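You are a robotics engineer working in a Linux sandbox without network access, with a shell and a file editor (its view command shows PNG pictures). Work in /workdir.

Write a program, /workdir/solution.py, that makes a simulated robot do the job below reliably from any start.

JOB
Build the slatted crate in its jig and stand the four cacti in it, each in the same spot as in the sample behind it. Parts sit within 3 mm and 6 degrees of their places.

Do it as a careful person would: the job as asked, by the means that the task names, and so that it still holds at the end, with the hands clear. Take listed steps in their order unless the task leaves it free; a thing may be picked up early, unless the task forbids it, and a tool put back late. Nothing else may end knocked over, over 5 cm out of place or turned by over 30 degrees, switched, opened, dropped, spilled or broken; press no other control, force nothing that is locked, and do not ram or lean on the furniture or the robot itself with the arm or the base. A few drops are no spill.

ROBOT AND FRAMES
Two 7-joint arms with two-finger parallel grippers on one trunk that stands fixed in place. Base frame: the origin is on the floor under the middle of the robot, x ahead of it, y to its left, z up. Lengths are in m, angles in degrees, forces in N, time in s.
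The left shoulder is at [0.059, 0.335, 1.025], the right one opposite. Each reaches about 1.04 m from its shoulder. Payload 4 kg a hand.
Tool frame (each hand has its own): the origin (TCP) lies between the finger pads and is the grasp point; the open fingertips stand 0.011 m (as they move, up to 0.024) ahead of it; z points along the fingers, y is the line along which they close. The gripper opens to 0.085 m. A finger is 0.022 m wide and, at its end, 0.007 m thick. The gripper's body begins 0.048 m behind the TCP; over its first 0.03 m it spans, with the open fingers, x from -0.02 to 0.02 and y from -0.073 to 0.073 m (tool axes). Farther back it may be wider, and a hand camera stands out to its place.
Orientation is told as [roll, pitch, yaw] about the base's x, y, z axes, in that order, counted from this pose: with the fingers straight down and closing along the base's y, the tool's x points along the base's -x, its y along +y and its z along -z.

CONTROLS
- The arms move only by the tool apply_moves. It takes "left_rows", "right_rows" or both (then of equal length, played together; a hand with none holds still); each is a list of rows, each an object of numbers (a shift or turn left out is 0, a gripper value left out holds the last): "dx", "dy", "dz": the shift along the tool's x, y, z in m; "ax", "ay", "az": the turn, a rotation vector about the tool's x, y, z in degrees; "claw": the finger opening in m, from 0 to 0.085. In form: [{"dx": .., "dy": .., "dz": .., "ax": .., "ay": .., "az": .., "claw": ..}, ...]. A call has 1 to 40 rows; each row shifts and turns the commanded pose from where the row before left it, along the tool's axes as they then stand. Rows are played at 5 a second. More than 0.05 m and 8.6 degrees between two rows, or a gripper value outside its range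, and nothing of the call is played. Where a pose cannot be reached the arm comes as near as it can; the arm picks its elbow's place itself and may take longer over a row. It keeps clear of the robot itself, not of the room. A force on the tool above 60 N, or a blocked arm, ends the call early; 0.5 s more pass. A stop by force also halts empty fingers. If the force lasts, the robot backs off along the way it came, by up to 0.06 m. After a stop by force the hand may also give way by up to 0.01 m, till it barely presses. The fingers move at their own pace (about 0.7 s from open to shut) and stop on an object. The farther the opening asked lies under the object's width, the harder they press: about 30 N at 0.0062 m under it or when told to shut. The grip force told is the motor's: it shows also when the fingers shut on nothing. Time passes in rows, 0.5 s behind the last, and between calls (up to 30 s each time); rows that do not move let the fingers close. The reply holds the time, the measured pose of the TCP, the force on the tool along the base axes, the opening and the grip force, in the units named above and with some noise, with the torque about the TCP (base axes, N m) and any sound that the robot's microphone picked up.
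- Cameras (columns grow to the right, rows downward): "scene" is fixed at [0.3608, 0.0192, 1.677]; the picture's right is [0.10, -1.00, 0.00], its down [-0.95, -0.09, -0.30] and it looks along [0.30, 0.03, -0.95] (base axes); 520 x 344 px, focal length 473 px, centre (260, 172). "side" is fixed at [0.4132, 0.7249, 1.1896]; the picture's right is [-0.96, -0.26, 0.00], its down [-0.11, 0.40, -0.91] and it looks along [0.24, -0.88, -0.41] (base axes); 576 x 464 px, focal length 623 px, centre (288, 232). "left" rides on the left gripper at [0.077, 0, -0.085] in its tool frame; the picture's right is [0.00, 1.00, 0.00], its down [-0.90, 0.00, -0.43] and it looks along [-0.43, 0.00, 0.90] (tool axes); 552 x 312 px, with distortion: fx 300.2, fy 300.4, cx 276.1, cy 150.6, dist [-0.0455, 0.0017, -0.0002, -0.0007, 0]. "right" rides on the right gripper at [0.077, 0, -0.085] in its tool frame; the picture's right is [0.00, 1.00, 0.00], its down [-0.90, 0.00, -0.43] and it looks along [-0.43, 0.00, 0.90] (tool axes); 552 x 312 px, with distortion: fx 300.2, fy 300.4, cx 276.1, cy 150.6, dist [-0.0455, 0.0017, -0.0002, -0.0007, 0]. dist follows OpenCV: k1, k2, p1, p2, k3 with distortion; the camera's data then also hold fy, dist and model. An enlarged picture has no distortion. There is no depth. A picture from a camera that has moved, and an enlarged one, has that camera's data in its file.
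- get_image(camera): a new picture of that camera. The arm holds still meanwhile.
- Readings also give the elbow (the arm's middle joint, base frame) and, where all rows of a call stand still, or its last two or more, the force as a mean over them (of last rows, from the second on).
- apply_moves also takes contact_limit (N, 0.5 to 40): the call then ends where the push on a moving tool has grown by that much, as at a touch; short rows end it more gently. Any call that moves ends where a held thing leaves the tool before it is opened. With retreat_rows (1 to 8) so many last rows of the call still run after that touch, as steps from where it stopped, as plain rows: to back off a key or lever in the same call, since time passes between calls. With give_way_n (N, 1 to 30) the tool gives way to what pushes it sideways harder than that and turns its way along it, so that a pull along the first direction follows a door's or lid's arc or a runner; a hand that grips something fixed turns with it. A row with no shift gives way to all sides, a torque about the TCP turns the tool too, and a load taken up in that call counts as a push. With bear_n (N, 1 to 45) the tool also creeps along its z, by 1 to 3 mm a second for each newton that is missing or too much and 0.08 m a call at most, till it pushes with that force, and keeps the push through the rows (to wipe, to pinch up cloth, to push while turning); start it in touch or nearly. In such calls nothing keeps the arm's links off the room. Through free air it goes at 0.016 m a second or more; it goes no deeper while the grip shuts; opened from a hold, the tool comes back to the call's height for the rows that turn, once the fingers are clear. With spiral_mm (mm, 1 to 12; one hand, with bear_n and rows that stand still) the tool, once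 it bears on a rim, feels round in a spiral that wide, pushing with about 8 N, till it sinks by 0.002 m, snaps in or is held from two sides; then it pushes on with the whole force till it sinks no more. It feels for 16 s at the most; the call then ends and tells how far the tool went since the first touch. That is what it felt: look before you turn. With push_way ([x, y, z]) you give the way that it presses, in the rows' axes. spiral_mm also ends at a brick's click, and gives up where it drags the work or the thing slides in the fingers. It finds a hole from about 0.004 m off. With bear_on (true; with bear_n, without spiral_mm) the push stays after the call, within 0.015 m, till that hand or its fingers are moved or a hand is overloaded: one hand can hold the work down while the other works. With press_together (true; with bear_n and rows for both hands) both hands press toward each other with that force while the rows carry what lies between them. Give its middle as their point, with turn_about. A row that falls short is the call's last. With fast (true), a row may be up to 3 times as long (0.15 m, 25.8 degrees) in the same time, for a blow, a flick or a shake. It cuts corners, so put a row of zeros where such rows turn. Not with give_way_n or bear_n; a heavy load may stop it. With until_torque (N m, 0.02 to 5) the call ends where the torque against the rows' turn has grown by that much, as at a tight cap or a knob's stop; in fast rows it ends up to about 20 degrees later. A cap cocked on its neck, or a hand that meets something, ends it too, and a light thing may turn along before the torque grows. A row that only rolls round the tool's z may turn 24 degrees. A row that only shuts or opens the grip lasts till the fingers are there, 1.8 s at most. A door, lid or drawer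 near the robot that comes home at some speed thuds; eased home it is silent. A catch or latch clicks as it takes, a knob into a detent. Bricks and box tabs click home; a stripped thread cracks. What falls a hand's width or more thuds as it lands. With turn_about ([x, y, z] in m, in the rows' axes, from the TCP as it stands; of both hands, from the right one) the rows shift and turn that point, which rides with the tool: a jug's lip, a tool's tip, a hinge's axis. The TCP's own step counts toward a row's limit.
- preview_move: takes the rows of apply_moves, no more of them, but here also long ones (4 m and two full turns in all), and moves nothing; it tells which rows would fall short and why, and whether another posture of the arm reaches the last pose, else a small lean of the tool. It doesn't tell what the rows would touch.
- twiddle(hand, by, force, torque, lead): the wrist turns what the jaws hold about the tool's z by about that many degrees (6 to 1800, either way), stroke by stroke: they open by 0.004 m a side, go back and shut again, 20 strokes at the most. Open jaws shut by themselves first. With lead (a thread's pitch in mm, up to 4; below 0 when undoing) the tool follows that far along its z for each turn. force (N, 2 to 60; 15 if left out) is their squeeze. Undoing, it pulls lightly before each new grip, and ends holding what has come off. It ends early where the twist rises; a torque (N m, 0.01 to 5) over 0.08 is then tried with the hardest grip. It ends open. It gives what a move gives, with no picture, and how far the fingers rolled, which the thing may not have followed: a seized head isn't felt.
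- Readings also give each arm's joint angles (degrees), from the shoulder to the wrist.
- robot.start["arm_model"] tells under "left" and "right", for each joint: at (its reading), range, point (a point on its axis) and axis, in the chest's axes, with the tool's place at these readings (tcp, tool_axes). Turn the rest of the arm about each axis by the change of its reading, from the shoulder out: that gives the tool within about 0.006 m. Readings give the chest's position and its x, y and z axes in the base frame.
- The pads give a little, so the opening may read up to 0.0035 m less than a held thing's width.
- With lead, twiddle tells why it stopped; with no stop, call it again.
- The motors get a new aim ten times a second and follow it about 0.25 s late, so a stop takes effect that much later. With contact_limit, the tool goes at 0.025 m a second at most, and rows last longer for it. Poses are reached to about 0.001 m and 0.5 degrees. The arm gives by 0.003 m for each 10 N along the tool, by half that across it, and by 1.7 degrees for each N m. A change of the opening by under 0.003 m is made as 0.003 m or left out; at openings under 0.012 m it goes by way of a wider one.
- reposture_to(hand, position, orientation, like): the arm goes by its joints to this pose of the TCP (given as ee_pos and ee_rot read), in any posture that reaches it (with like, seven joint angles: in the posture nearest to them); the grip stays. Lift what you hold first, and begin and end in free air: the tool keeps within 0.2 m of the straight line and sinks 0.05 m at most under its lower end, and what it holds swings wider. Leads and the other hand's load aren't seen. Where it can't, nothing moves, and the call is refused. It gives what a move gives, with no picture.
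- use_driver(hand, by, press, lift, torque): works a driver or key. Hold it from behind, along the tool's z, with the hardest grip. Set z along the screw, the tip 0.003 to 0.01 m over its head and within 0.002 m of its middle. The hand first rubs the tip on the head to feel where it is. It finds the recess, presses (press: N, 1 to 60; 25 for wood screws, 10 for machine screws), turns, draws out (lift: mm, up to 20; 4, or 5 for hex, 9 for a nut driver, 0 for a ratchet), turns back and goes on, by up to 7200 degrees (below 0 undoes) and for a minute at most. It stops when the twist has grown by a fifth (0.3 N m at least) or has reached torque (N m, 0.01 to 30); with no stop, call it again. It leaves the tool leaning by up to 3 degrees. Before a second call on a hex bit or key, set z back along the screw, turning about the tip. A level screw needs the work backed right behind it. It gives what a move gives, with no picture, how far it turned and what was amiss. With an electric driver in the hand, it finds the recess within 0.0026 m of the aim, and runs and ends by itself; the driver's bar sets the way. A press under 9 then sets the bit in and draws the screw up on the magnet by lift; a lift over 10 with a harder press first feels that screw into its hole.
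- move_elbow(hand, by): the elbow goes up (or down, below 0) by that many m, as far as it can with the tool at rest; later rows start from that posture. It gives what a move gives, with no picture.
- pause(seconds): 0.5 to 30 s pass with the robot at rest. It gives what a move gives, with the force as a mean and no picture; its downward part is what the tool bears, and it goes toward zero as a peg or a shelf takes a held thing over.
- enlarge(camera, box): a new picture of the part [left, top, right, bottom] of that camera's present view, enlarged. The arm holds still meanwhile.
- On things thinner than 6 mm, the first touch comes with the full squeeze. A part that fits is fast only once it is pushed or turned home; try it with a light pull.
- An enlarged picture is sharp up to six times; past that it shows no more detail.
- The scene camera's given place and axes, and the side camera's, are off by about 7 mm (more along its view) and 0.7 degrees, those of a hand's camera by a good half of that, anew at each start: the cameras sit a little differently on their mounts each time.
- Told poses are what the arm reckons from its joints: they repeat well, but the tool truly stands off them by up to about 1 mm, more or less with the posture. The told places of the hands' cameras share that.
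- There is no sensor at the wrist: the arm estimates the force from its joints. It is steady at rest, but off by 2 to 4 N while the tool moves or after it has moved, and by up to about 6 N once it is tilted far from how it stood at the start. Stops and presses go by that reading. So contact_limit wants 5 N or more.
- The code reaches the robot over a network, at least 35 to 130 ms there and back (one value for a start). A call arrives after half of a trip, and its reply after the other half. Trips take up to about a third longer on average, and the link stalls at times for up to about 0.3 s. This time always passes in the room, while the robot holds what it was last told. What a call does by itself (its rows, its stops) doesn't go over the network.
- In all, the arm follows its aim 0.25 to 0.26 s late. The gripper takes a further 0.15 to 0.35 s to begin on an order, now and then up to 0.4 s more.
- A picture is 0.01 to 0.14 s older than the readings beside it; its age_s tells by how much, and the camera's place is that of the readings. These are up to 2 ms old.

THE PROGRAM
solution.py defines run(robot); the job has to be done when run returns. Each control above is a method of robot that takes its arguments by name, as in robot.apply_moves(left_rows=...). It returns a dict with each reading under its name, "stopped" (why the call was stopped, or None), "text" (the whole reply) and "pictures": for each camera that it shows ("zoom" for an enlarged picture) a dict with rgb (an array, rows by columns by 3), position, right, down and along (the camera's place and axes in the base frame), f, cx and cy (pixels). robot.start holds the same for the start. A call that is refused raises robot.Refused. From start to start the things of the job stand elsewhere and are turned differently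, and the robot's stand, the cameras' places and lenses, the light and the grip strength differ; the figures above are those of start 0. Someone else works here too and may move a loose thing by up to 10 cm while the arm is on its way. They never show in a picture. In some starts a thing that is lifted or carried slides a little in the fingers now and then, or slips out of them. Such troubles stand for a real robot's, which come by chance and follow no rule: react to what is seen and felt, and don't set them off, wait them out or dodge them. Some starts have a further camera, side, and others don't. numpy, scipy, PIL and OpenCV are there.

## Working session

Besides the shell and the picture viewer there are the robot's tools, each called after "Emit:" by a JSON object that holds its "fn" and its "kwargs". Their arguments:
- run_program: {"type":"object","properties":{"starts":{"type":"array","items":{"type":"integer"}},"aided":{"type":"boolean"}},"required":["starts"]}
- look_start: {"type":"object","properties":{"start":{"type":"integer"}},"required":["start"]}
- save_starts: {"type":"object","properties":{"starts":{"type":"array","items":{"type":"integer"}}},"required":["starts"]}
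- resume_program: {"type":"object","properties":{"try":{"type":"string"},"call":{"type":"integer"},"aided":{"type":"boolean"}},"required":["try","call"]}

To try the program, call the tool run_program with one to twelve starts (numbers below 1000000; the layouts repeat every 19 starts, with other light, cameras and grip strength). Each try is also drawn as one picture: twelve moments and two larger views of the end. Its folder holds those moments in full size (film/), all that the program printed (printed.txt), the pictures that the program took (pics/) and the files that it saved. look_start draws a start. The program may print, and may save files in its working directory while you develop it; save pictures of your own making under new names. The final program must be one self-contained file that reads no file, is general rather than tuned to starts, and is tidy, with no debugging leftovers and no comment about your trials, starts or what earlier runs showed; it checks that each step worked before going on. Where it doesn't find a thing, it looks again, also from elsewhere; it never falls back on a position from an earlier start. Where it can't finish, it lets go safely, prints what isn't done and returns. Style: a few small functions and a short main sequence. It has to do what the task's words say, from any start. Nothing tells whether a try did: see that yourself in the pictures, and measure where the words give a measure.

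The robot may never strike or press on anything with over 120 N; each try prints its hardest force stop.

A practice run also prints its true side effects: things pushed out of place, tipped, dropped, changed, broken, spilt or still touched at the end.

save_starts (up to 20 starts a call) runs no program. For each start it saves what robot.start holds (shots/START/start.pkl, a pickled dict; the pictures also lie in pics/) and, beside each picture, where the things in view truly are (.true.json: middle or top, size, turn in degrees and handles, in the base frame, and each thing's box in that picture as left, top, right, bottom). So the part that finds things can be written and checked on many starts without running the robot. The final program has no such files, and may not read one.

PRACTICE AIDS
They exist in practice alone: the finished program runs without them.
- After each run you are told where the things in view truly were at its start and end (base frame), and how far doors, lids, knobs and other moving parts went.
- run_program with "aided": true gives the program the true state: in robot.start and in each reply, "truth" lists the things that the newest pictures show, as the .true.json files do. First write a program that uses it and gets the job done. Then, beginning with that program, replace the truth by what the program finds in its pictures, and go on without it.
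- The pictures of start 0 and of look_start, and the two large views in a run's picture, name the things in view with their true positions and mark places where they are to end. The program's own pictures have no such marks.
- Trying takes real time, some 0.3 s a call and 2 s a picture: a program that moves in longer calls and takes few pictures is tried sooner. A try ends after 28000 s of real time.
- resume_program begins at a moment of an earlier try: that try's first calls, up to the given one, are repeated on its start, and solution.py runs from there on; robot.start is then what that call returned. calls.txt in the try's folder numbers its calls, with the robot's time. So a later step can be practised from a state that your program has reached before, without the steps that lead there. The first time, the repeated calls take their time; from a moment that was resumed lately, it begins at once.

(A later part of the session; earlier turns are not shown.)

View /workdir/v/b.png

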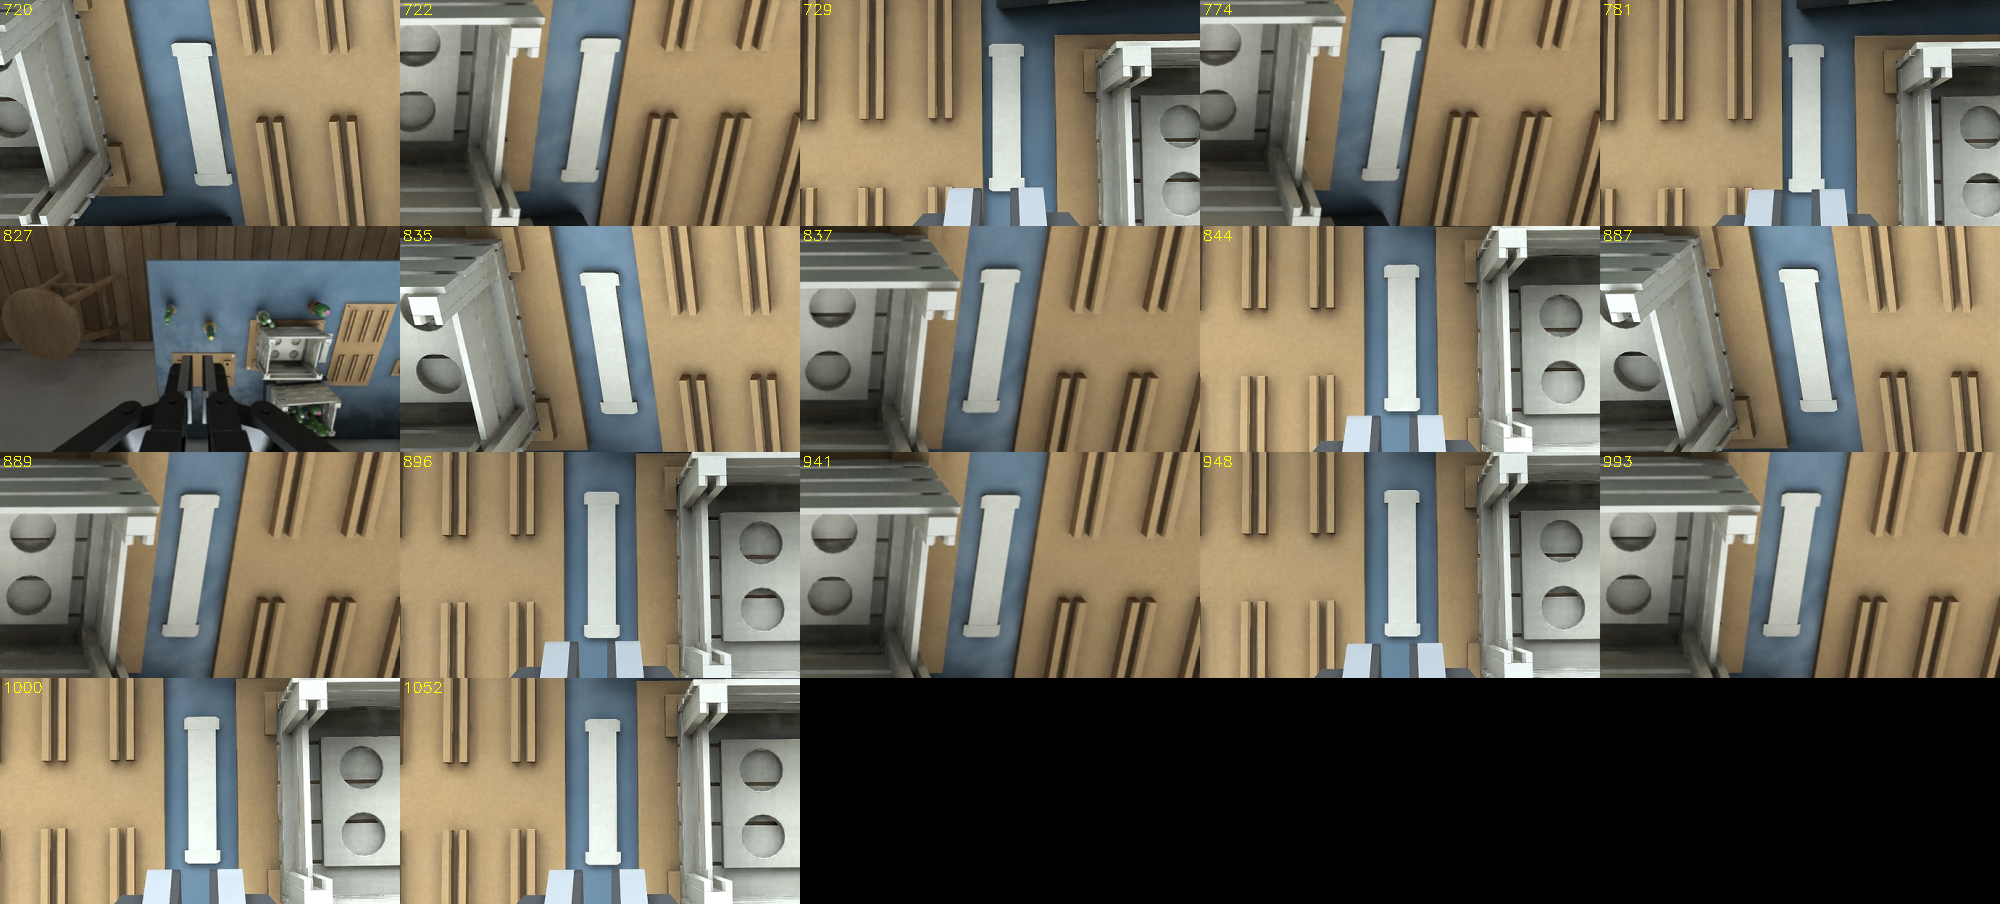

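View /workdir/v/a.png

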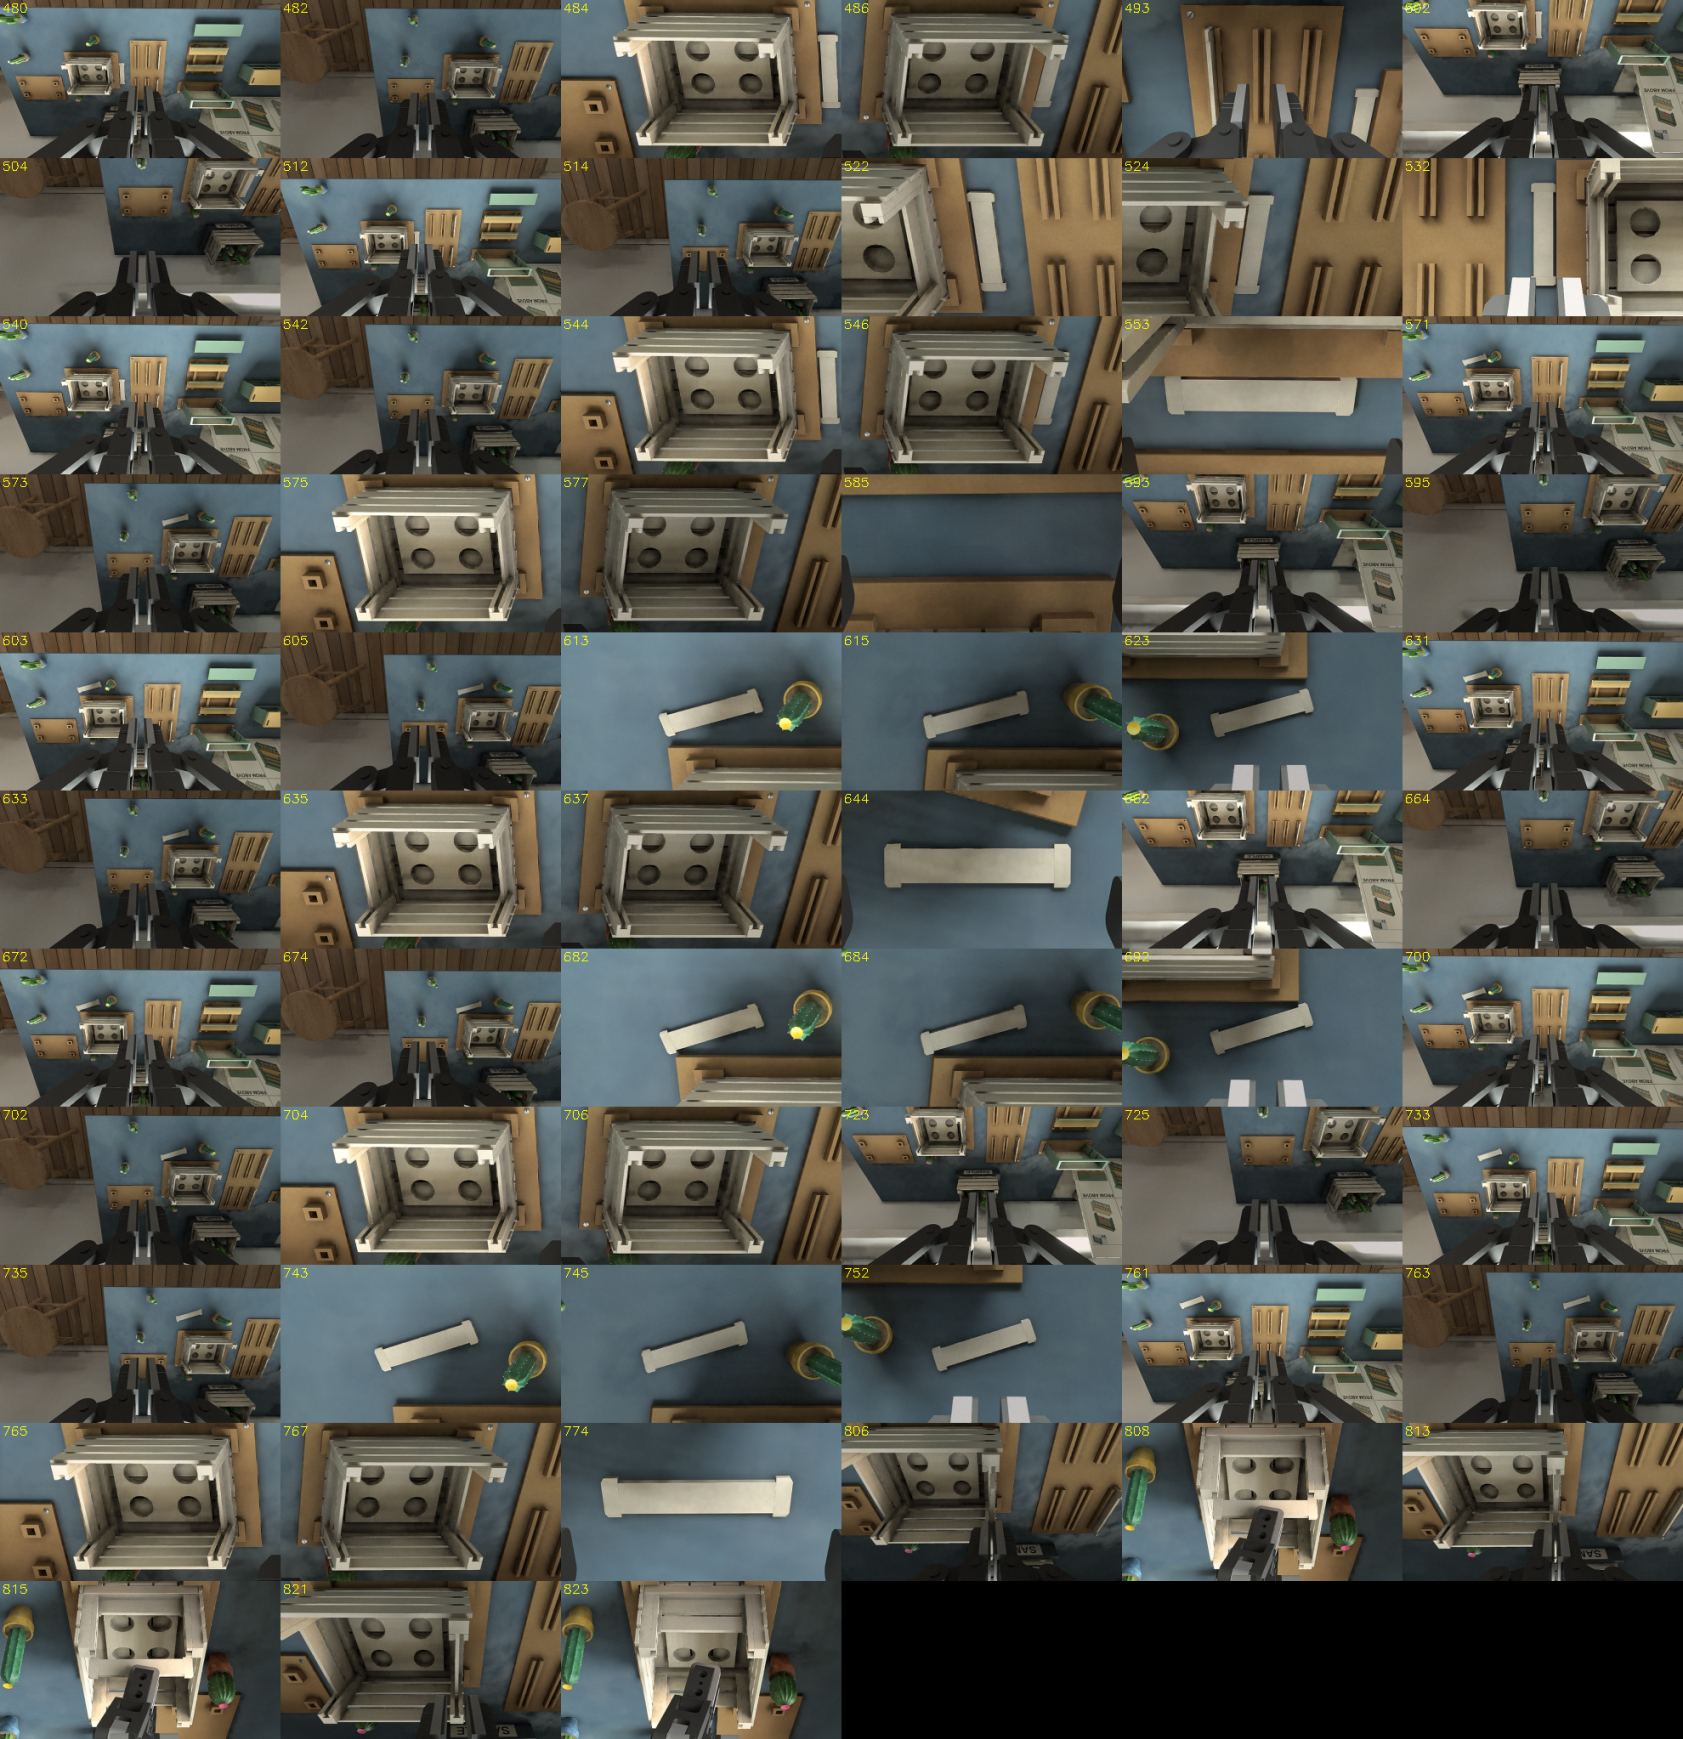

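```bash
cd /workdir && wc -l src/* && cat mk.sh mkt.sh ed.py && cat src/a_base.py
```

```text
   489 src/a_base.py
   121 src/b_vision.py
   240 src/c_parts.py
   200 src/d_survey.py
   694 src/e_job.py
     7 src/t_reach.py
    31 src/t_survey.py
   165 src/z_debug.py
  1947 total
#!/bin/bash
cd /workdir; cat src/a_base.py src/b_vision.py src/c_parts.py src/d_survey.py src/e_job.py > final.py
if [ "$1" = final ]; then cp final.py solution.py; else cat final.py src/z_debug.py > solution.py; fi
python3 -m py_compile solution.py && wc -l final.py
#!/bin/bash
# mkt.sh test.py [run:start call] : solution = final + debug + test (with a saved state)
cd /workdir; ./mk.sh >/dev/null
if [ -n "$2" ]; then python3 - "$2" "$3" >> solution.py <<'P'
import sys,glob,pickle,base64,zlib
d=glob.glob('runs/'+sys.argv[1].replace(':','*_start'))[0]; S=pickle.load(open(d+'/rec.pkl','rb'))['states']
print('_AT = 0'); print('_CALL =', sys.argv[2])
print('import base64, zlib\n_STATE = zlib.decompress(base64.b64decode(%r))'%base64.b64encode(zlib.compress(S[int(sys.argv[2])])))
if 'views' in S: print('_VIEWS = base64.b64decode(%r)'%base64.b64encode(S['views']))
P
fi
cat $1 >> solution.py; python3 -m py_compile solution.py && echo ok
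def sub(path, a, b, n=1):
    path='/workdir/src/'+[f for f in __import__('os').listdir('/workdir/src') if f.startswith(path)][0]
    s=open(path).read(); assert s.count(a)>=1, (path,a); open(path,'w').write(s.replace(a,b) if n==0 else s.replace(a,b,n))
def between(path, a, b, new):
    path='/workdir/src/'+[f for f in __import__('os').listdir('/workdir/src') if f.startswith(path)][0]
    s=open(path).read(); i=s.index(a); j=s.index(b,i) if b else len(s); open(path,'w').write(s[:i]+new+s[j:])
"""Build the slatted crate in its jig, then stand the four cacti in it as in the sample.

Lengths are in mm, angles in degrees, and poses are 4x4 matrices in the base frame.
A hand's pose has its origin at the shut fingertips, z toward the wrist, y along the
line on which the fingers close, and the hand camera on its -x side.
"""
import contextlib
import copy
import itertools
import warnings
from collections import namedtuple

import cv2
import numpy as np
from numpy.linalg import inv, norm
from scipy.ndimage import map_coordinates
from scipy.optimize import least_squares
from scipy.spatial.transform import Rotation

warnings.filterwarnings("ignore", "Gimbal lock")
CHANCE = np.random.default_rng(0)


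class Stuck(Exception):
    """A step cannot be carried on."""


class Lost(Stuck):
    """A part is not seen where it was last known to be."""

    def __init__(self, part, why):
        super().__init__(why)
        self.part = part


# ---------------------------------------------------------------- geometry

def frames(values):
    """Poses from rows of x, y, z, roll, pitch, yaw."""
    values = np.asarray(values, float)
    poses = np.tile(np.eye(4), values.shape[:-1] + (1, 1))
    poses[..., :3, :3] = Rotation.from_euler("xyz", values[..., 3:], degrees=True).as_matrix()
    poses[..., :3, 3] = values[..., :3]
    return poses


def frame(x=0, y=0, z=0, roll=0, pitch=0, yaw=0):
    return frames([x, y, z, roll, pitch, yaw])


def angles(pose):
    return Rotation.from_matrix(pose[:3, :3]).as_euler("xyz", degrees=True)


def values_of(pose):
    return np.r_[pose[:3, 3], angles(pose)]


def carry(pose, points):
    """Points given in a frame (or in each of a stack of frames), in the frame's parent."""
    return np.asarray(points, float) @ np.swapaxes(pose[..., :3, :3], -1, -2) + pose[..., None, :3, 3]


def raised(pose, by):
    return frame(z=by) @ pose


def mismatch(pose, goal):
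    """Distance and angle between two poses."""
    turn = Rotation.from_matrix(pose[:3, :3].T @ goal[:3, :3]).magnitude()
    return norm(pose[:3, 3] - goal[:3, 3]), np.degrees(turn)


def pieces_of(a, b, step):
    """Short pieces (pairs of points) spread along a line."""
    count = max(1, int(norm(b - a) / step))
    middles = a + np.outer((np.arange(count) + 1) / (count + 1), b - a)
    return np.stack([middles, middles + 0.1 * (b - a) / norm(b - a)], axis=1)


def edges(corners, z, closed=True, step=2.0):
    """Pieces along the rim of a level face; the bright face lies to their left."""
    corners = np.c_[np.array(corners, float), np.full(len(corners), z)]
    sides = zip(corners if closed else corners[:-1], np.roll(corners, -1, axis=0))
    return np.concatenate([pieces_of(a, b, step) for a, b in sides])


def square(x, y, half_x, half_y):
    return [(x + i * half_x, y + j * half_y) for i, j in ((-1, -1), (1, -1), (1, 1), (-1, 1))]


def circle(x, y, radius, count=20):
    return [(x + radius * np.cos(a), y + radius * np.sin(a)) for a in np.arange(count) * 2 * np.pi / count]


def moved(pose, pieces):
    return carry(pose, pieces.reshape(-1, 3)).reshape(pieces.shape)


def lattice(*axes):
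    return np.stack(np.meshgrid(*axes, indexing="ij"), axis=-1).reshape(-1, len(axes)).astype(float)


def ring(half_x, half_y, z):
    shares = np.linspace(-1, 1, 5)
    return np.r_[lattice(half_x * shares, [-half_y, half_y], [z]), lattice([-half_x, half_x], half_y * shares, [z])]


def axis(*heights):
    return lattice([0], [0], heights)


def block(low, high, step, radius=0.0):
    """Spheres (x, y, z, radius) that fill a box."""
    return lattice(*[np.linspace(a, b, int(np.ceil((b - a) / step)) + 1) for a, b in zip(low, high)], [radius])


def shifted(pose, spheres):
    return np.c_[carry(pose, spheres[:, :3]), spheres[:, 3]]


# ---------------------------------------------------------------- the kit

TABLE, OVER_ALL, SILL_EDGE = 730.0, 865.0, 920.0
QUARTERS = [(1, 1), (1, -1), (-1, 1), (-1, -1)]

# The crate's frame lies in the middle of its floor, level with the tops of the two battens.
HOLES = [frame(17.5 * i, 23 * j, -9) for i, j in QUARTERS]
SIDE_SEATS = [frame(-50.6, 0, 59, yaw=90), frame(50.6, 0, 59, yaw=-90)]
SLAT_SEATS = [frame(0, y, 9.5 + 19 * level) for level in range(3) for y in (-58, 58)]
SOCKET_EDGES = np.concatenate([edges(square(41.5 * i, 58 * j, 3.7, 3.7)[::-1], 0, step=1.2) for i, j in QUARTERS])
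HOLE_EDGES = np.concatenate([edges(circle(*hole[:2, 3], 11.4)[::-1], -3.1) for hole in HOLES])
FLOOR_EDGES = np.concatenate([SOCKET_EDGES, HOLE_EDGES])

# A side's frame lies over the middle of its top slat, level with the post tops; y points outward.
POST_EDGES = np.concatenate(
    [edges(line, 0, False, 1.0) for x in (-58, 58) for line in (
        [(x - 6, -2), (x - 6, -14.5), (x - 3, -14.5)], [(x + 3, -14.5), (x + 6, -14.5), (x + 6, -2)],
        [(x - 2, -9.9), (x + 2, -9.9)])])
SIDE_EDGES = np.concatenate([POST_EDGES, edges([(-50, -1.5), (50, -1.5)], -4, False, 2.5),
                             edges([(66, -1.5), (66, 1.5), (-66, 1.5), (-66, -1.5)], -4, False, 2.5)])
WALL_EDGES = np.concatenate([moved(seat, SIDE_EDGES) for seat in SIDE_SEATS])

# An end slat's frame lies in its middle, with x along it.
HALF_SLAT = np.concatenate([edges([(-32, -1.5), (32, -1.5)], 8, False, 1.5),
                            edges([(33, -1.3), (38.3, -1.3)], 9.5, False, 1.2),
                            edges([(-38.3, -1.3), (-33, -1.3)], 9.5, False, 1.2),
                            edges([(39.9, -1.2), (39.9, 1.2)], 8, False, 0.3)])
SLAT_EDGES = np.concatenate([HALF_SLAT, moved(frame(yaw=180), HALF_SLAT)])
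SLAT_RIM = np.concatenate([moved(frame(roll=90) @ frame(yaw=yaw), edges(line, 0, False, step)) for yaw in (0, 180)
                           for line, step in (([(-32, -8), (32, -8)], 1.5), ([(39.9, -7.5), (39.9, 7.5)], 0.5),
                                              ([(33.5, -9.5), (38, -9.5)], 1), ([(-38, -9.5), (-33.5, -9.5)], 1))])

TOP_EDGES = np.concatenate([WALL_EDGES] + [moved(seat, SLAT_EDGES) for seat in SLAT_SEATS[-2:]])

# Where the parts stand in their racks, whose frames lie on the table under their middles.
SIDE_SLOTS = [frame(x, 0, 73, yaw=-90) for x in (-17.5, 30.5)]
SLAT_SLOTS = [frame(x, y, 14.5) for y in (-36, 0, 36) for x in (-57, 57)]

# The parts as boxes (low corner, high corner).
SIDE_BOXES = ([((-66, -1.5, low), (66, 1.5, high)) for low, high in ((-20, -4), (-39, -23), (-58, -42), (-68, -60.5))]
              + [((x - 6, -14.5, -59), (x + 6, -1.5, 0)) for x in (-58, 58)]
              + [((x - 3, -12, -67), (x + 3, -6, -59)) for x in (-58, 58)])
SLAT_BOXES = [((-39.9, -1.5, -8), (39.9, 1.5, 8))] + [
    ((x - 3, -1.5, z), (x + 3, 1.5, z + 1.5)) for x in (-36, 36) for z in (-9.5, 8)]
BATTEN_BOXES = [((-49, y - 7, -12), (49, y + 7, 0)) for y in (-59, 59)]
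WALL_BOXES = np.array([((x - 1.5, -66, -9), (x + 1.5, 66, 55)) for x in (-50.6, 50.6)]
                      + [((-50, y - 1.5, 0), (50, y + 1.5, 56)) for y in (-58, 58)])

# The tops of the jig with the floor in it, and of the racks.
JIG_BULK = np.r_[block((-70, -87, -12), (70, 87, -12), 8), block((-52, -68, 0), (52, 68, 0), 10)]
SIDE_RACK_BULK = np.concatenate([block((-52, -81, 5), (52, 81, 5), 8)] + [
    block((x - 8, y - 9, 14), (x + 8, y + 9, 14), 9) for x in (-26.5, 21.5) for y in (-58, 58)])
SLAT_RACK_BULK = np.concatenate([block((-112, -60, 5), (112, 60, 5), 8)] + [
    shifted(slot, block((-35, -6.5, -2), (35, 6.5, -2), 14)) for slot in SLAT_SLOTS])


# ---------------------------------------------------------------- hands and cameras

TIP, WRIST, UPPER_ARM, FOREARM, REACH = 24.0, 333.5, 421.0, 314.5, 732.0
TOOL_AXES = np.diag([-1.0, 1.0, -1.0])
SQUEEZE, AJAR = 8, 6
USUAL = np.array([-30.0, 15.0, -32.0, 92.0, 8.0, 75.0, 156.0])  # joint angles with the elbow up and a little outward
ARM_PLAY = np.array([0.6, 0.6, 0.6, 0.2, 0.2, 0.2])


def tuck(opening):
    """How far the fingertips draw back as they open."""
    return 57 - np.sqrt(57 ** 2 - (opening / 2 - 6) ** 2)


def hand_boxes(opening):
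    """The hand's bulk as boxes (low corner, high corner)."""
    gap = opening / 2
    half = [((-11, gap, tuck(opening)), (11, gap + 12, 36)), ((-14, gap, 36), (14, gap + 22, 42)),
            ((-14, gap, 42), (14, gap + 36, 57)), ((-19, gap, 57), (19, gap + 48, 72)),
            ((-19, 0, 72), (19, 68, 115))]
    other = [((x0, -y1, z0), (x1, -y0, z1)) for (x0, y0, z0), (x1, y1, z1) in half]
    rest = [((-46, -46, 115), (46, 46, 380)), ((30, -17, 102), (56, 17, 142)),
            ((-101, -20, 102), (-40, 20, 140)), ((-85, -47, 148), (0, 47, 195))]
    return np.array(half + other + rest, float)


def hand_bulk(opening, step):
    return np.concatenate([block(low, high, step) for low, high in hand_boxes(opening)])


def struck(boxes, eye, points, within=np.inf):
    """Which lines of sight run into a box, within that share of the way to their points."""
    spans = (boxes[:, :, None] - eye) / (points - eye)
    entry, leave = spans.min(axis=1).max(axis=2), spans.max(axis=1).min(axis=2)
    return ((0 < entry) & (entry < np.minimum(leave, within))).any(axis=0)


def ramp(value, low, high):
    return np.clip((value - low) / (high - low), 0, 1)


class View:
    """One undistorted picture, with its camera's pose, its colour maps and what is hidden in it."""

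    def __init__(self, picture, mount, hands):
        self.told = np.eye(4)
        axes = np.column_stack([picture[key] for key in ("right", "down", "along")])
        self.told[:3, :3] = Rotation.from_matrix(axes).as_matrix()
        self.told[:3, 3] = 1000 * np.asarray(picture["position"])
        self.pose = self.told @ mount
        self.f, self.centre = picture["f"], np.array([picture["cx"], picture["cy"]]) - 0.5
        self.rgb = np.asarray(picture["rgb"], np.float32)
        self.white = self.rgb.min(axis=2)
        self.shades = np.log(cv2.GaussianBlur(self.rgb, (0, 0), 0.8) + 6)
        red, green, blue = np.moveaxis(self.shades, 2, 0)
        plant = ramp(green - (red + blue) / 2, 0.14, 0.28) * ramp(green - np.maximum(red, blue), 0.02, 0.10)
        self.colours = {
            "green": plant,
            "red": ramp(red - green, 0.05, 0.35),
            "yellow": ramp(np.minimum(red, green) - blue, 0.30, 0.50) * (1 - plant),
            "pink": ramp(np.minimum(red - 0.1, blue + 0.1) - green, 0.08, 0.20),
            "blue": ramp(blue - red, 0.15, 0.55),
            "grey": (1 - ramp(abs(blue - red), 0.15, 0.32)) * (1 - plant),
            "board": ramp(red - blue, 0.18, 0.36),
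            "table": ramp(blue - red, 0.05, 0.20),
            "white": ramp(self.white, 110, 180) * (1 - ramp(blue - red, 0.10, 0.25)),
        }
        self.colours["pale"] = (ramp(blue - red, 0.25, 0.12) * ramp(red - blue, 0.45, 0.28) * (1 - plant)
                                * ramp(self.white, 35, 65))
        self.screens, self.free = [], np.ones(self.white.shape, np.uint8)
        for pose, opening in hands:
            self.hide(pose, hand_boxes(opening))

    def hide(self, pose, boxes):
        """Count as hidden what lies behind some boxes, given in that frame."""
        boxes = np.add(boxes, [[-1.5], [1.5]])
        self.screens.append((inv(pose) @ self.pose, boxes))
        for low, high in boxes:
            corners = carry(pose, lattice(*zip(low, high)))
            if carry(inv(self.pose), corners)[:, 2].min() > 5:
                blot(self.free, self.pixels(corners))

    def pixels(self, points):
        local = (points - self.pose[:3, 3]) @ self.pose[:3, :3]
        return self.centre + self.f * local[..., :2] / np.maximum(local[..., 2:], 1.0)

    def rays(self, pixels):
        return np.c_[(pixels - self.centre) / self.f, np.ones(len(pixels))] @ self.pose[:3, :3].T

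    def scale(self, point):
        """Pixels for each mm at that point."""
        return self.f / max(carry(inv(self.pose), [point])[0, 2], 20.0)

    def with_fingers(self):
        """The same view, with nothing counted as hidden."""
        view = copy.copy(self)
        view.screens = []
        return view

    def since(self, earlier):
        """The same view, with colours only where it differs from an earlier one taken from the same place."""
        pixels = lattice(*map(np.arange, self.white.shape))[:, ::-1]
        there = earlier.pixels(self.pose[:3, 3] + 470 * self.rays(pixels)).reshape(*self.white.shape, 2)
        old = cv2.remap(earlier.shades, there.astype(np.float32), None, cv2.INTER_LINEAR, None, cv2.BORDER_REPLICATE)
        new = self.shades - np.median(self.shades - old, axis=(0, 1))
        change = ramp(np.maximum(new - cv2.dilate(old, None), cv2.erode(old, None) - new).mean(axis=2), 0.02, 0.08)
        change = cv2.morphologyEx(change, cv2.MORPH_CLOSE, None, iterations=4)
        view = copy.copy(self)
        view.colours = {name: colour * change for name, colour in self.colours.items()}
        return view

    def sees(self, points):
        """Which points lie in the picture, with no screen before them."""
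        seen = read(np.ones_like(self.free), self.pixels(points), order=0) > 0
        for camera, boxes in self.screens:
            seen &= ~struck(boxes, camera[:3, 3], carry(camera @ inv(self.pose), points), 1)
        return seen

    def clear_of(self, bodies, points):
        """Which points lie, in the picture, outside the outlines of some bodies made of spheres."""
        free = np.ones_like(self.free)
        for spheres in bodies:
            corners = spheres[:, None, :3] + (spheres[:, None, 3:] + 1) * np.r_[np.eye(3), -np.eye(3)]
            blot(free, self.pixels(corners.reshape(-1, 3)))
        return read(free, self.pixels(points), order=0) > 0


def blot(image, pixels):
    cv2.fillConvexPoly(image, cv2.convexHull(pixels.round().astype(np.int32)), 0)


def read(image, pixels, order=1):
    return map_coordinates(image, [pixels[..., 1], pixels[..., 0]], order=order)


class Hand:
    """One arm with its gripper and its camera."""

    def __init__(self, robot, name):
        self.robot, self.name, self.reading = robot, name, robot.start
        self.side = 1 if name == "left" else -1
        self.other = self.load = None
        self.aim = self.pose
        self.shoulder = 1000 * (np.array(robot.start["chest position"]) + robot.start["arm_model"][name]["point"][1])
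        self.mount = np.eye(4)
        self.lens = View(robot.start["pictures"][name], self.mount, [])
        self.camera = inv(self.pose) @ self.lens.told

    @property
    def pose(self):
        position = 1000 * np.array(self.reading[self.name + "_ee_pos"])
        return frame(*position, *self.reading[self.name + "_ee_rot"]) @ frame(z=-TIP)

    @property
    def opening(self):
        return 1000 * self.reading[self.name + "_gripper_width"]

    def holds(self, grip):
        """Whether something of about the grip's width keeps the fingers from the opening that they shut to."""
        return max(grip.width - SQUEEZE, 0) + 1.4 < self.opening < grip.width + 5

    def spheres(self):
        """The bulk of the hand and the forearm."""
        wrist, elbow = carry(self.pose, axis(WRIST))[0], 1000 * np.array(self.reading[self.name + "_elbow"])
        return np.r_[shifted(self.pose, hand_bulk(self.opening, 25)), np.linspace([*wrist, 62], [*elbow, 62], 12)]

    def turn_of(self, pose):
        """Roll, pitch and yaw, the yaw counted the way round that this wrist can turn."""
        roll, pitch, yaw = angles(pose)
        return np.array([roll, pitch, self.side * ((self.side * yaw + 25) % 360 - 25)])

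    def stretch(self, pose):
        return norm(carry(pose, [(0, 0, WRIST)])[0] - self.shoulder)

    def strain(self, pose):
        """A cost for taking a pose with the elbow up; infinite beyond the joints' ranges."""
        arm = carry(pose, [(0, 0, WRIST)])[0] - self.shoulder
        span, bearing = norm(arm), np.arctan2(arm[1], arm[0])
        if span > REACH:
            return np.inf
        slope = np.arcsin(arm[2] / span) - np.arccos((span ** 2 + FOREARM ** 2 - UPPER_ARM ** 2) / (2 * span * FOREARM))
        ahead, _, up = -pose[:3, 2] @ frame(pitch=-np.degrees(slope), yaw=np.degrees(bearing))[:3, :3]
        twist = self.side * (self.turn_of(pose)[2] - np.degrees(bearing))
        if up > -0.35 or ahead < -0.33 or not 15 < twist < 335:
            return np.inf
        return max(span - 680, 0) ** 2 / 700

    def reaching(self, pose, pivot):
        """The pose, leant about a point toward the shoulder as far as it takes to reach it."""
        hinge = np.cross(pose[:3, 2], self.shoulder - pivot)
        lean = np.eye(4)
        lean[:3, :3] = Rotation.from_rotvec(hinge / norm(hinge), degrees=True).as_matrix()
        for _ in range(40):
            if self.stretch(pose) > REACH - 4:
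                pose = frame(*pivot) @ lean @ frame(*-pivot) @ pose
        return pose

    def play(self, rows, **limits):
        for first in range(0, len(rows), 40):
            batch = {self.name + "_rows": rows[first:first + 40]}
            self.reading = self.other.reading = self.robot.apply_moves(**batch, **limits)
            if self.reading["stopped"] or "out of reach" in self.reading["text"]:
                return False
        return True

    def course(self, goal, step=30.0):
        """The poses on the way to a goal, with the wrist on a straight line."""
        here = self.aim
        turns = np.array([self.turn_of(here), self.turn_of(goal)])
        wrists = np.array([carry(pose, [(0, 0, WRIST)])[0] for pose in (here, goal)])
        length = max(norm(wrists[1] - wrists[0]), mismatch(here, goal)[0])
        count = int(max(length / step, np.abs(turns[1] - turns[0]).sum() / 7.5)) + 1
        blends = np.linspace([1, 0], [0, 1], count + 1)[1:]
        poses = frames(np.c_[blends @ wrists, blends @ turns]) @ frame(z=-WRIST)
        poses[:, 2, 3] = blends @ [here[2, 3], goal[2, 3]]
        return poses

    def move(self, goal, step=30.0, opening=None, **limits):
        """Go to a pose; False if that was cut short."""
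        rows, last = [], self.aim @ frame(z=TIP)
        for pose in self.course(goal, step):
            tool = pose @ frame(z=TIP)
            change = inv(last) @ tool
            shift = TOOL_AXES @ change[:3, 3] / 1000
            turn = TOOL_AXES @ Rotation.from_matrix(change[:3, :3]).as_rotvec(degrees=True)
            rows.append(dict(zip(("dx", "dy", "dz", "ax", "ay", "az"), map(float, [*shift, *turn]))))
            last = tool
        if opening is not None:
            rows[0]["claw"] = opening / 1000
        free = self.play(rows + [{"dx": 0.0}], **limits)
        # Rows start from the pose last aimed at. The arm's own play is only partly chased, a push not at all.
        gap = values_of(inv(goal) @ self.pose)
        self.aim = goal if free and limits else goal @ frames(gap - 0.7 * np.clip(gap, -ARM_PLAY, ARM_PLAY))
        for hand in (self, self.other):
            if hand.load and not hand.holds(hand.load.grip):
                hand.load = None
                raise Stuck("it slipped out of the fingers")
        return free

    def feel(self, goal, step, force):
        """Move until a touch of that force, and leave no push behind; False if there was such a touch."""
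        free = self.move(goal, step, contact_limit=force)
        if free and self.pose[2, 3] - goal[2, 3] > 1.8:
            self.move(self.pose)
        return free

    def grip(self, opening):
        self.load = None
        self.play([{"claw": opening / 1000}, {"dx": 0.0}])

    def aiming(self, target, distance, yaw, pitch):
        """The pose from which the camera has the target in the middle of its picture."""
        pose = frame(*target, pitch=pitch, yaw=yaw) @ frame(*-carry(self.camera, [(0, 0, distance)])[0])
        return self.reaching(pose, np.array(target))

    def over(self, pose, by):
        """The pose drawn back along the fingers' faces: upward, or from under the window sill along the fingers."""
        up = (0, 0, 1) - pose[2, 1] * pose[:3, 1] if pose[0, 3] < SILL_EDGE - 20 else pose[:3, 2]
        pose = frame(*by * up / norm(up)) @ pose
        return self.reaching(pose, pose[:3, 3])

    def hanging(self, pose):
        """The pose with the fingers straight down under the same wrist, and at the same height."""
        tip = np.array([*carry(pose, [(0, 0, WRIST)])[0, :2], pose[2, 3]])
        return self.reaching(frame(*tip, yaw=angles(pose)[2]), tip)

    def aloft(self, pose, height):
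        """The pose lifted to a height for travelling, and drawn back from under the window sill."""
        tip = np.array([min(pose[0, 3], SILL_EDGE - 75), pose[1, 3], max(pose[2, 3], height)])
        return self.reaching(frame(*(tip - pose[:3, 3])) @ pose, tip)

    def travel(self, goal, height=OVER_ALL + 20, opening=None):
        """Go up, across and down to a pose."""
        if mismatch(self.pose, goal)[0] < 25 and mismatch(self.pose, goal)[1] < 20:
            return self.move(goal, 8, opening)
        return (self.move(self.aloft(self.pose, height), 15) and self.move(self.aloft(goal, height), 30, opening)
                and self.move(goal, 15))

    def go(self, goal, height=OVER_ALL + 20, opening=None):
        """Travel to a pose; if that is cut short, start afresh from the usual posture."""
        if not self.travel(goal, height, opening):
            self.rest()
            if not self.travel(goal, height, opening):
                raise Stuck("the hand was stopped on its way")

    def rest(self):
        """Go aside, with the arm in its usual posture."""
        place = frame(450, 360 * self.side, 1020, yaw=20 * self.side)
        if mismatch(self.pose, place)[0] > 5:
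            self.move(self.aloft(self.pose, OVER_ALL + (60 if self.load else 20)), 15)
            self.move(place)
        if mismatch(self.pose, place)[0] > 5 or np.abs(self.reading[self.name + "_joint angles"] - USUAL).max() > 30:
            self.reading = self.robot.reposture_to(
                hand=self.name, position=(carry(place, axis(TIP))[0] / 1000).tolist(),
                orientation=angles(place).tolist(), like=USUAL.tolist())
            self.aim = self.pose

    def look(self, points=None, margin=12.0):
        """A picture, enlarged to the given points with that margin round them."""
        self.reading = self.robot.pause(seconds=0.5)
        size = np.array(self.lens.white.shape[::-1], float)
        middle, span = size / 2, size
        if points is not None:
            self.lens.pose = self.pose @ self.camera @ self.mount
            pixels = np.clip(self.lens.pixels(points), 0, size)
            low, high = pixels.min(axis=0), pixels.max(axis=0)
            extent = high - low + 2 * margin * self.lens.scale(points.mean(axis=0))
            span = size * np.clip((extent / size).max(), 0.2, 1)
            middle = np.clip((low + high) / 2, span / 2, size - span / 2)
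        box = [int(round(v)) for v in (*(middle - span / 2), *(middle + span / 2))]
        picture = self.robot.enlarge(camera=self.name, box=box)["pictures"]["zoom"]
        return View(picture, self.mount, [(hand.pose, hand.opening) for hand in (self, self.other)])
```

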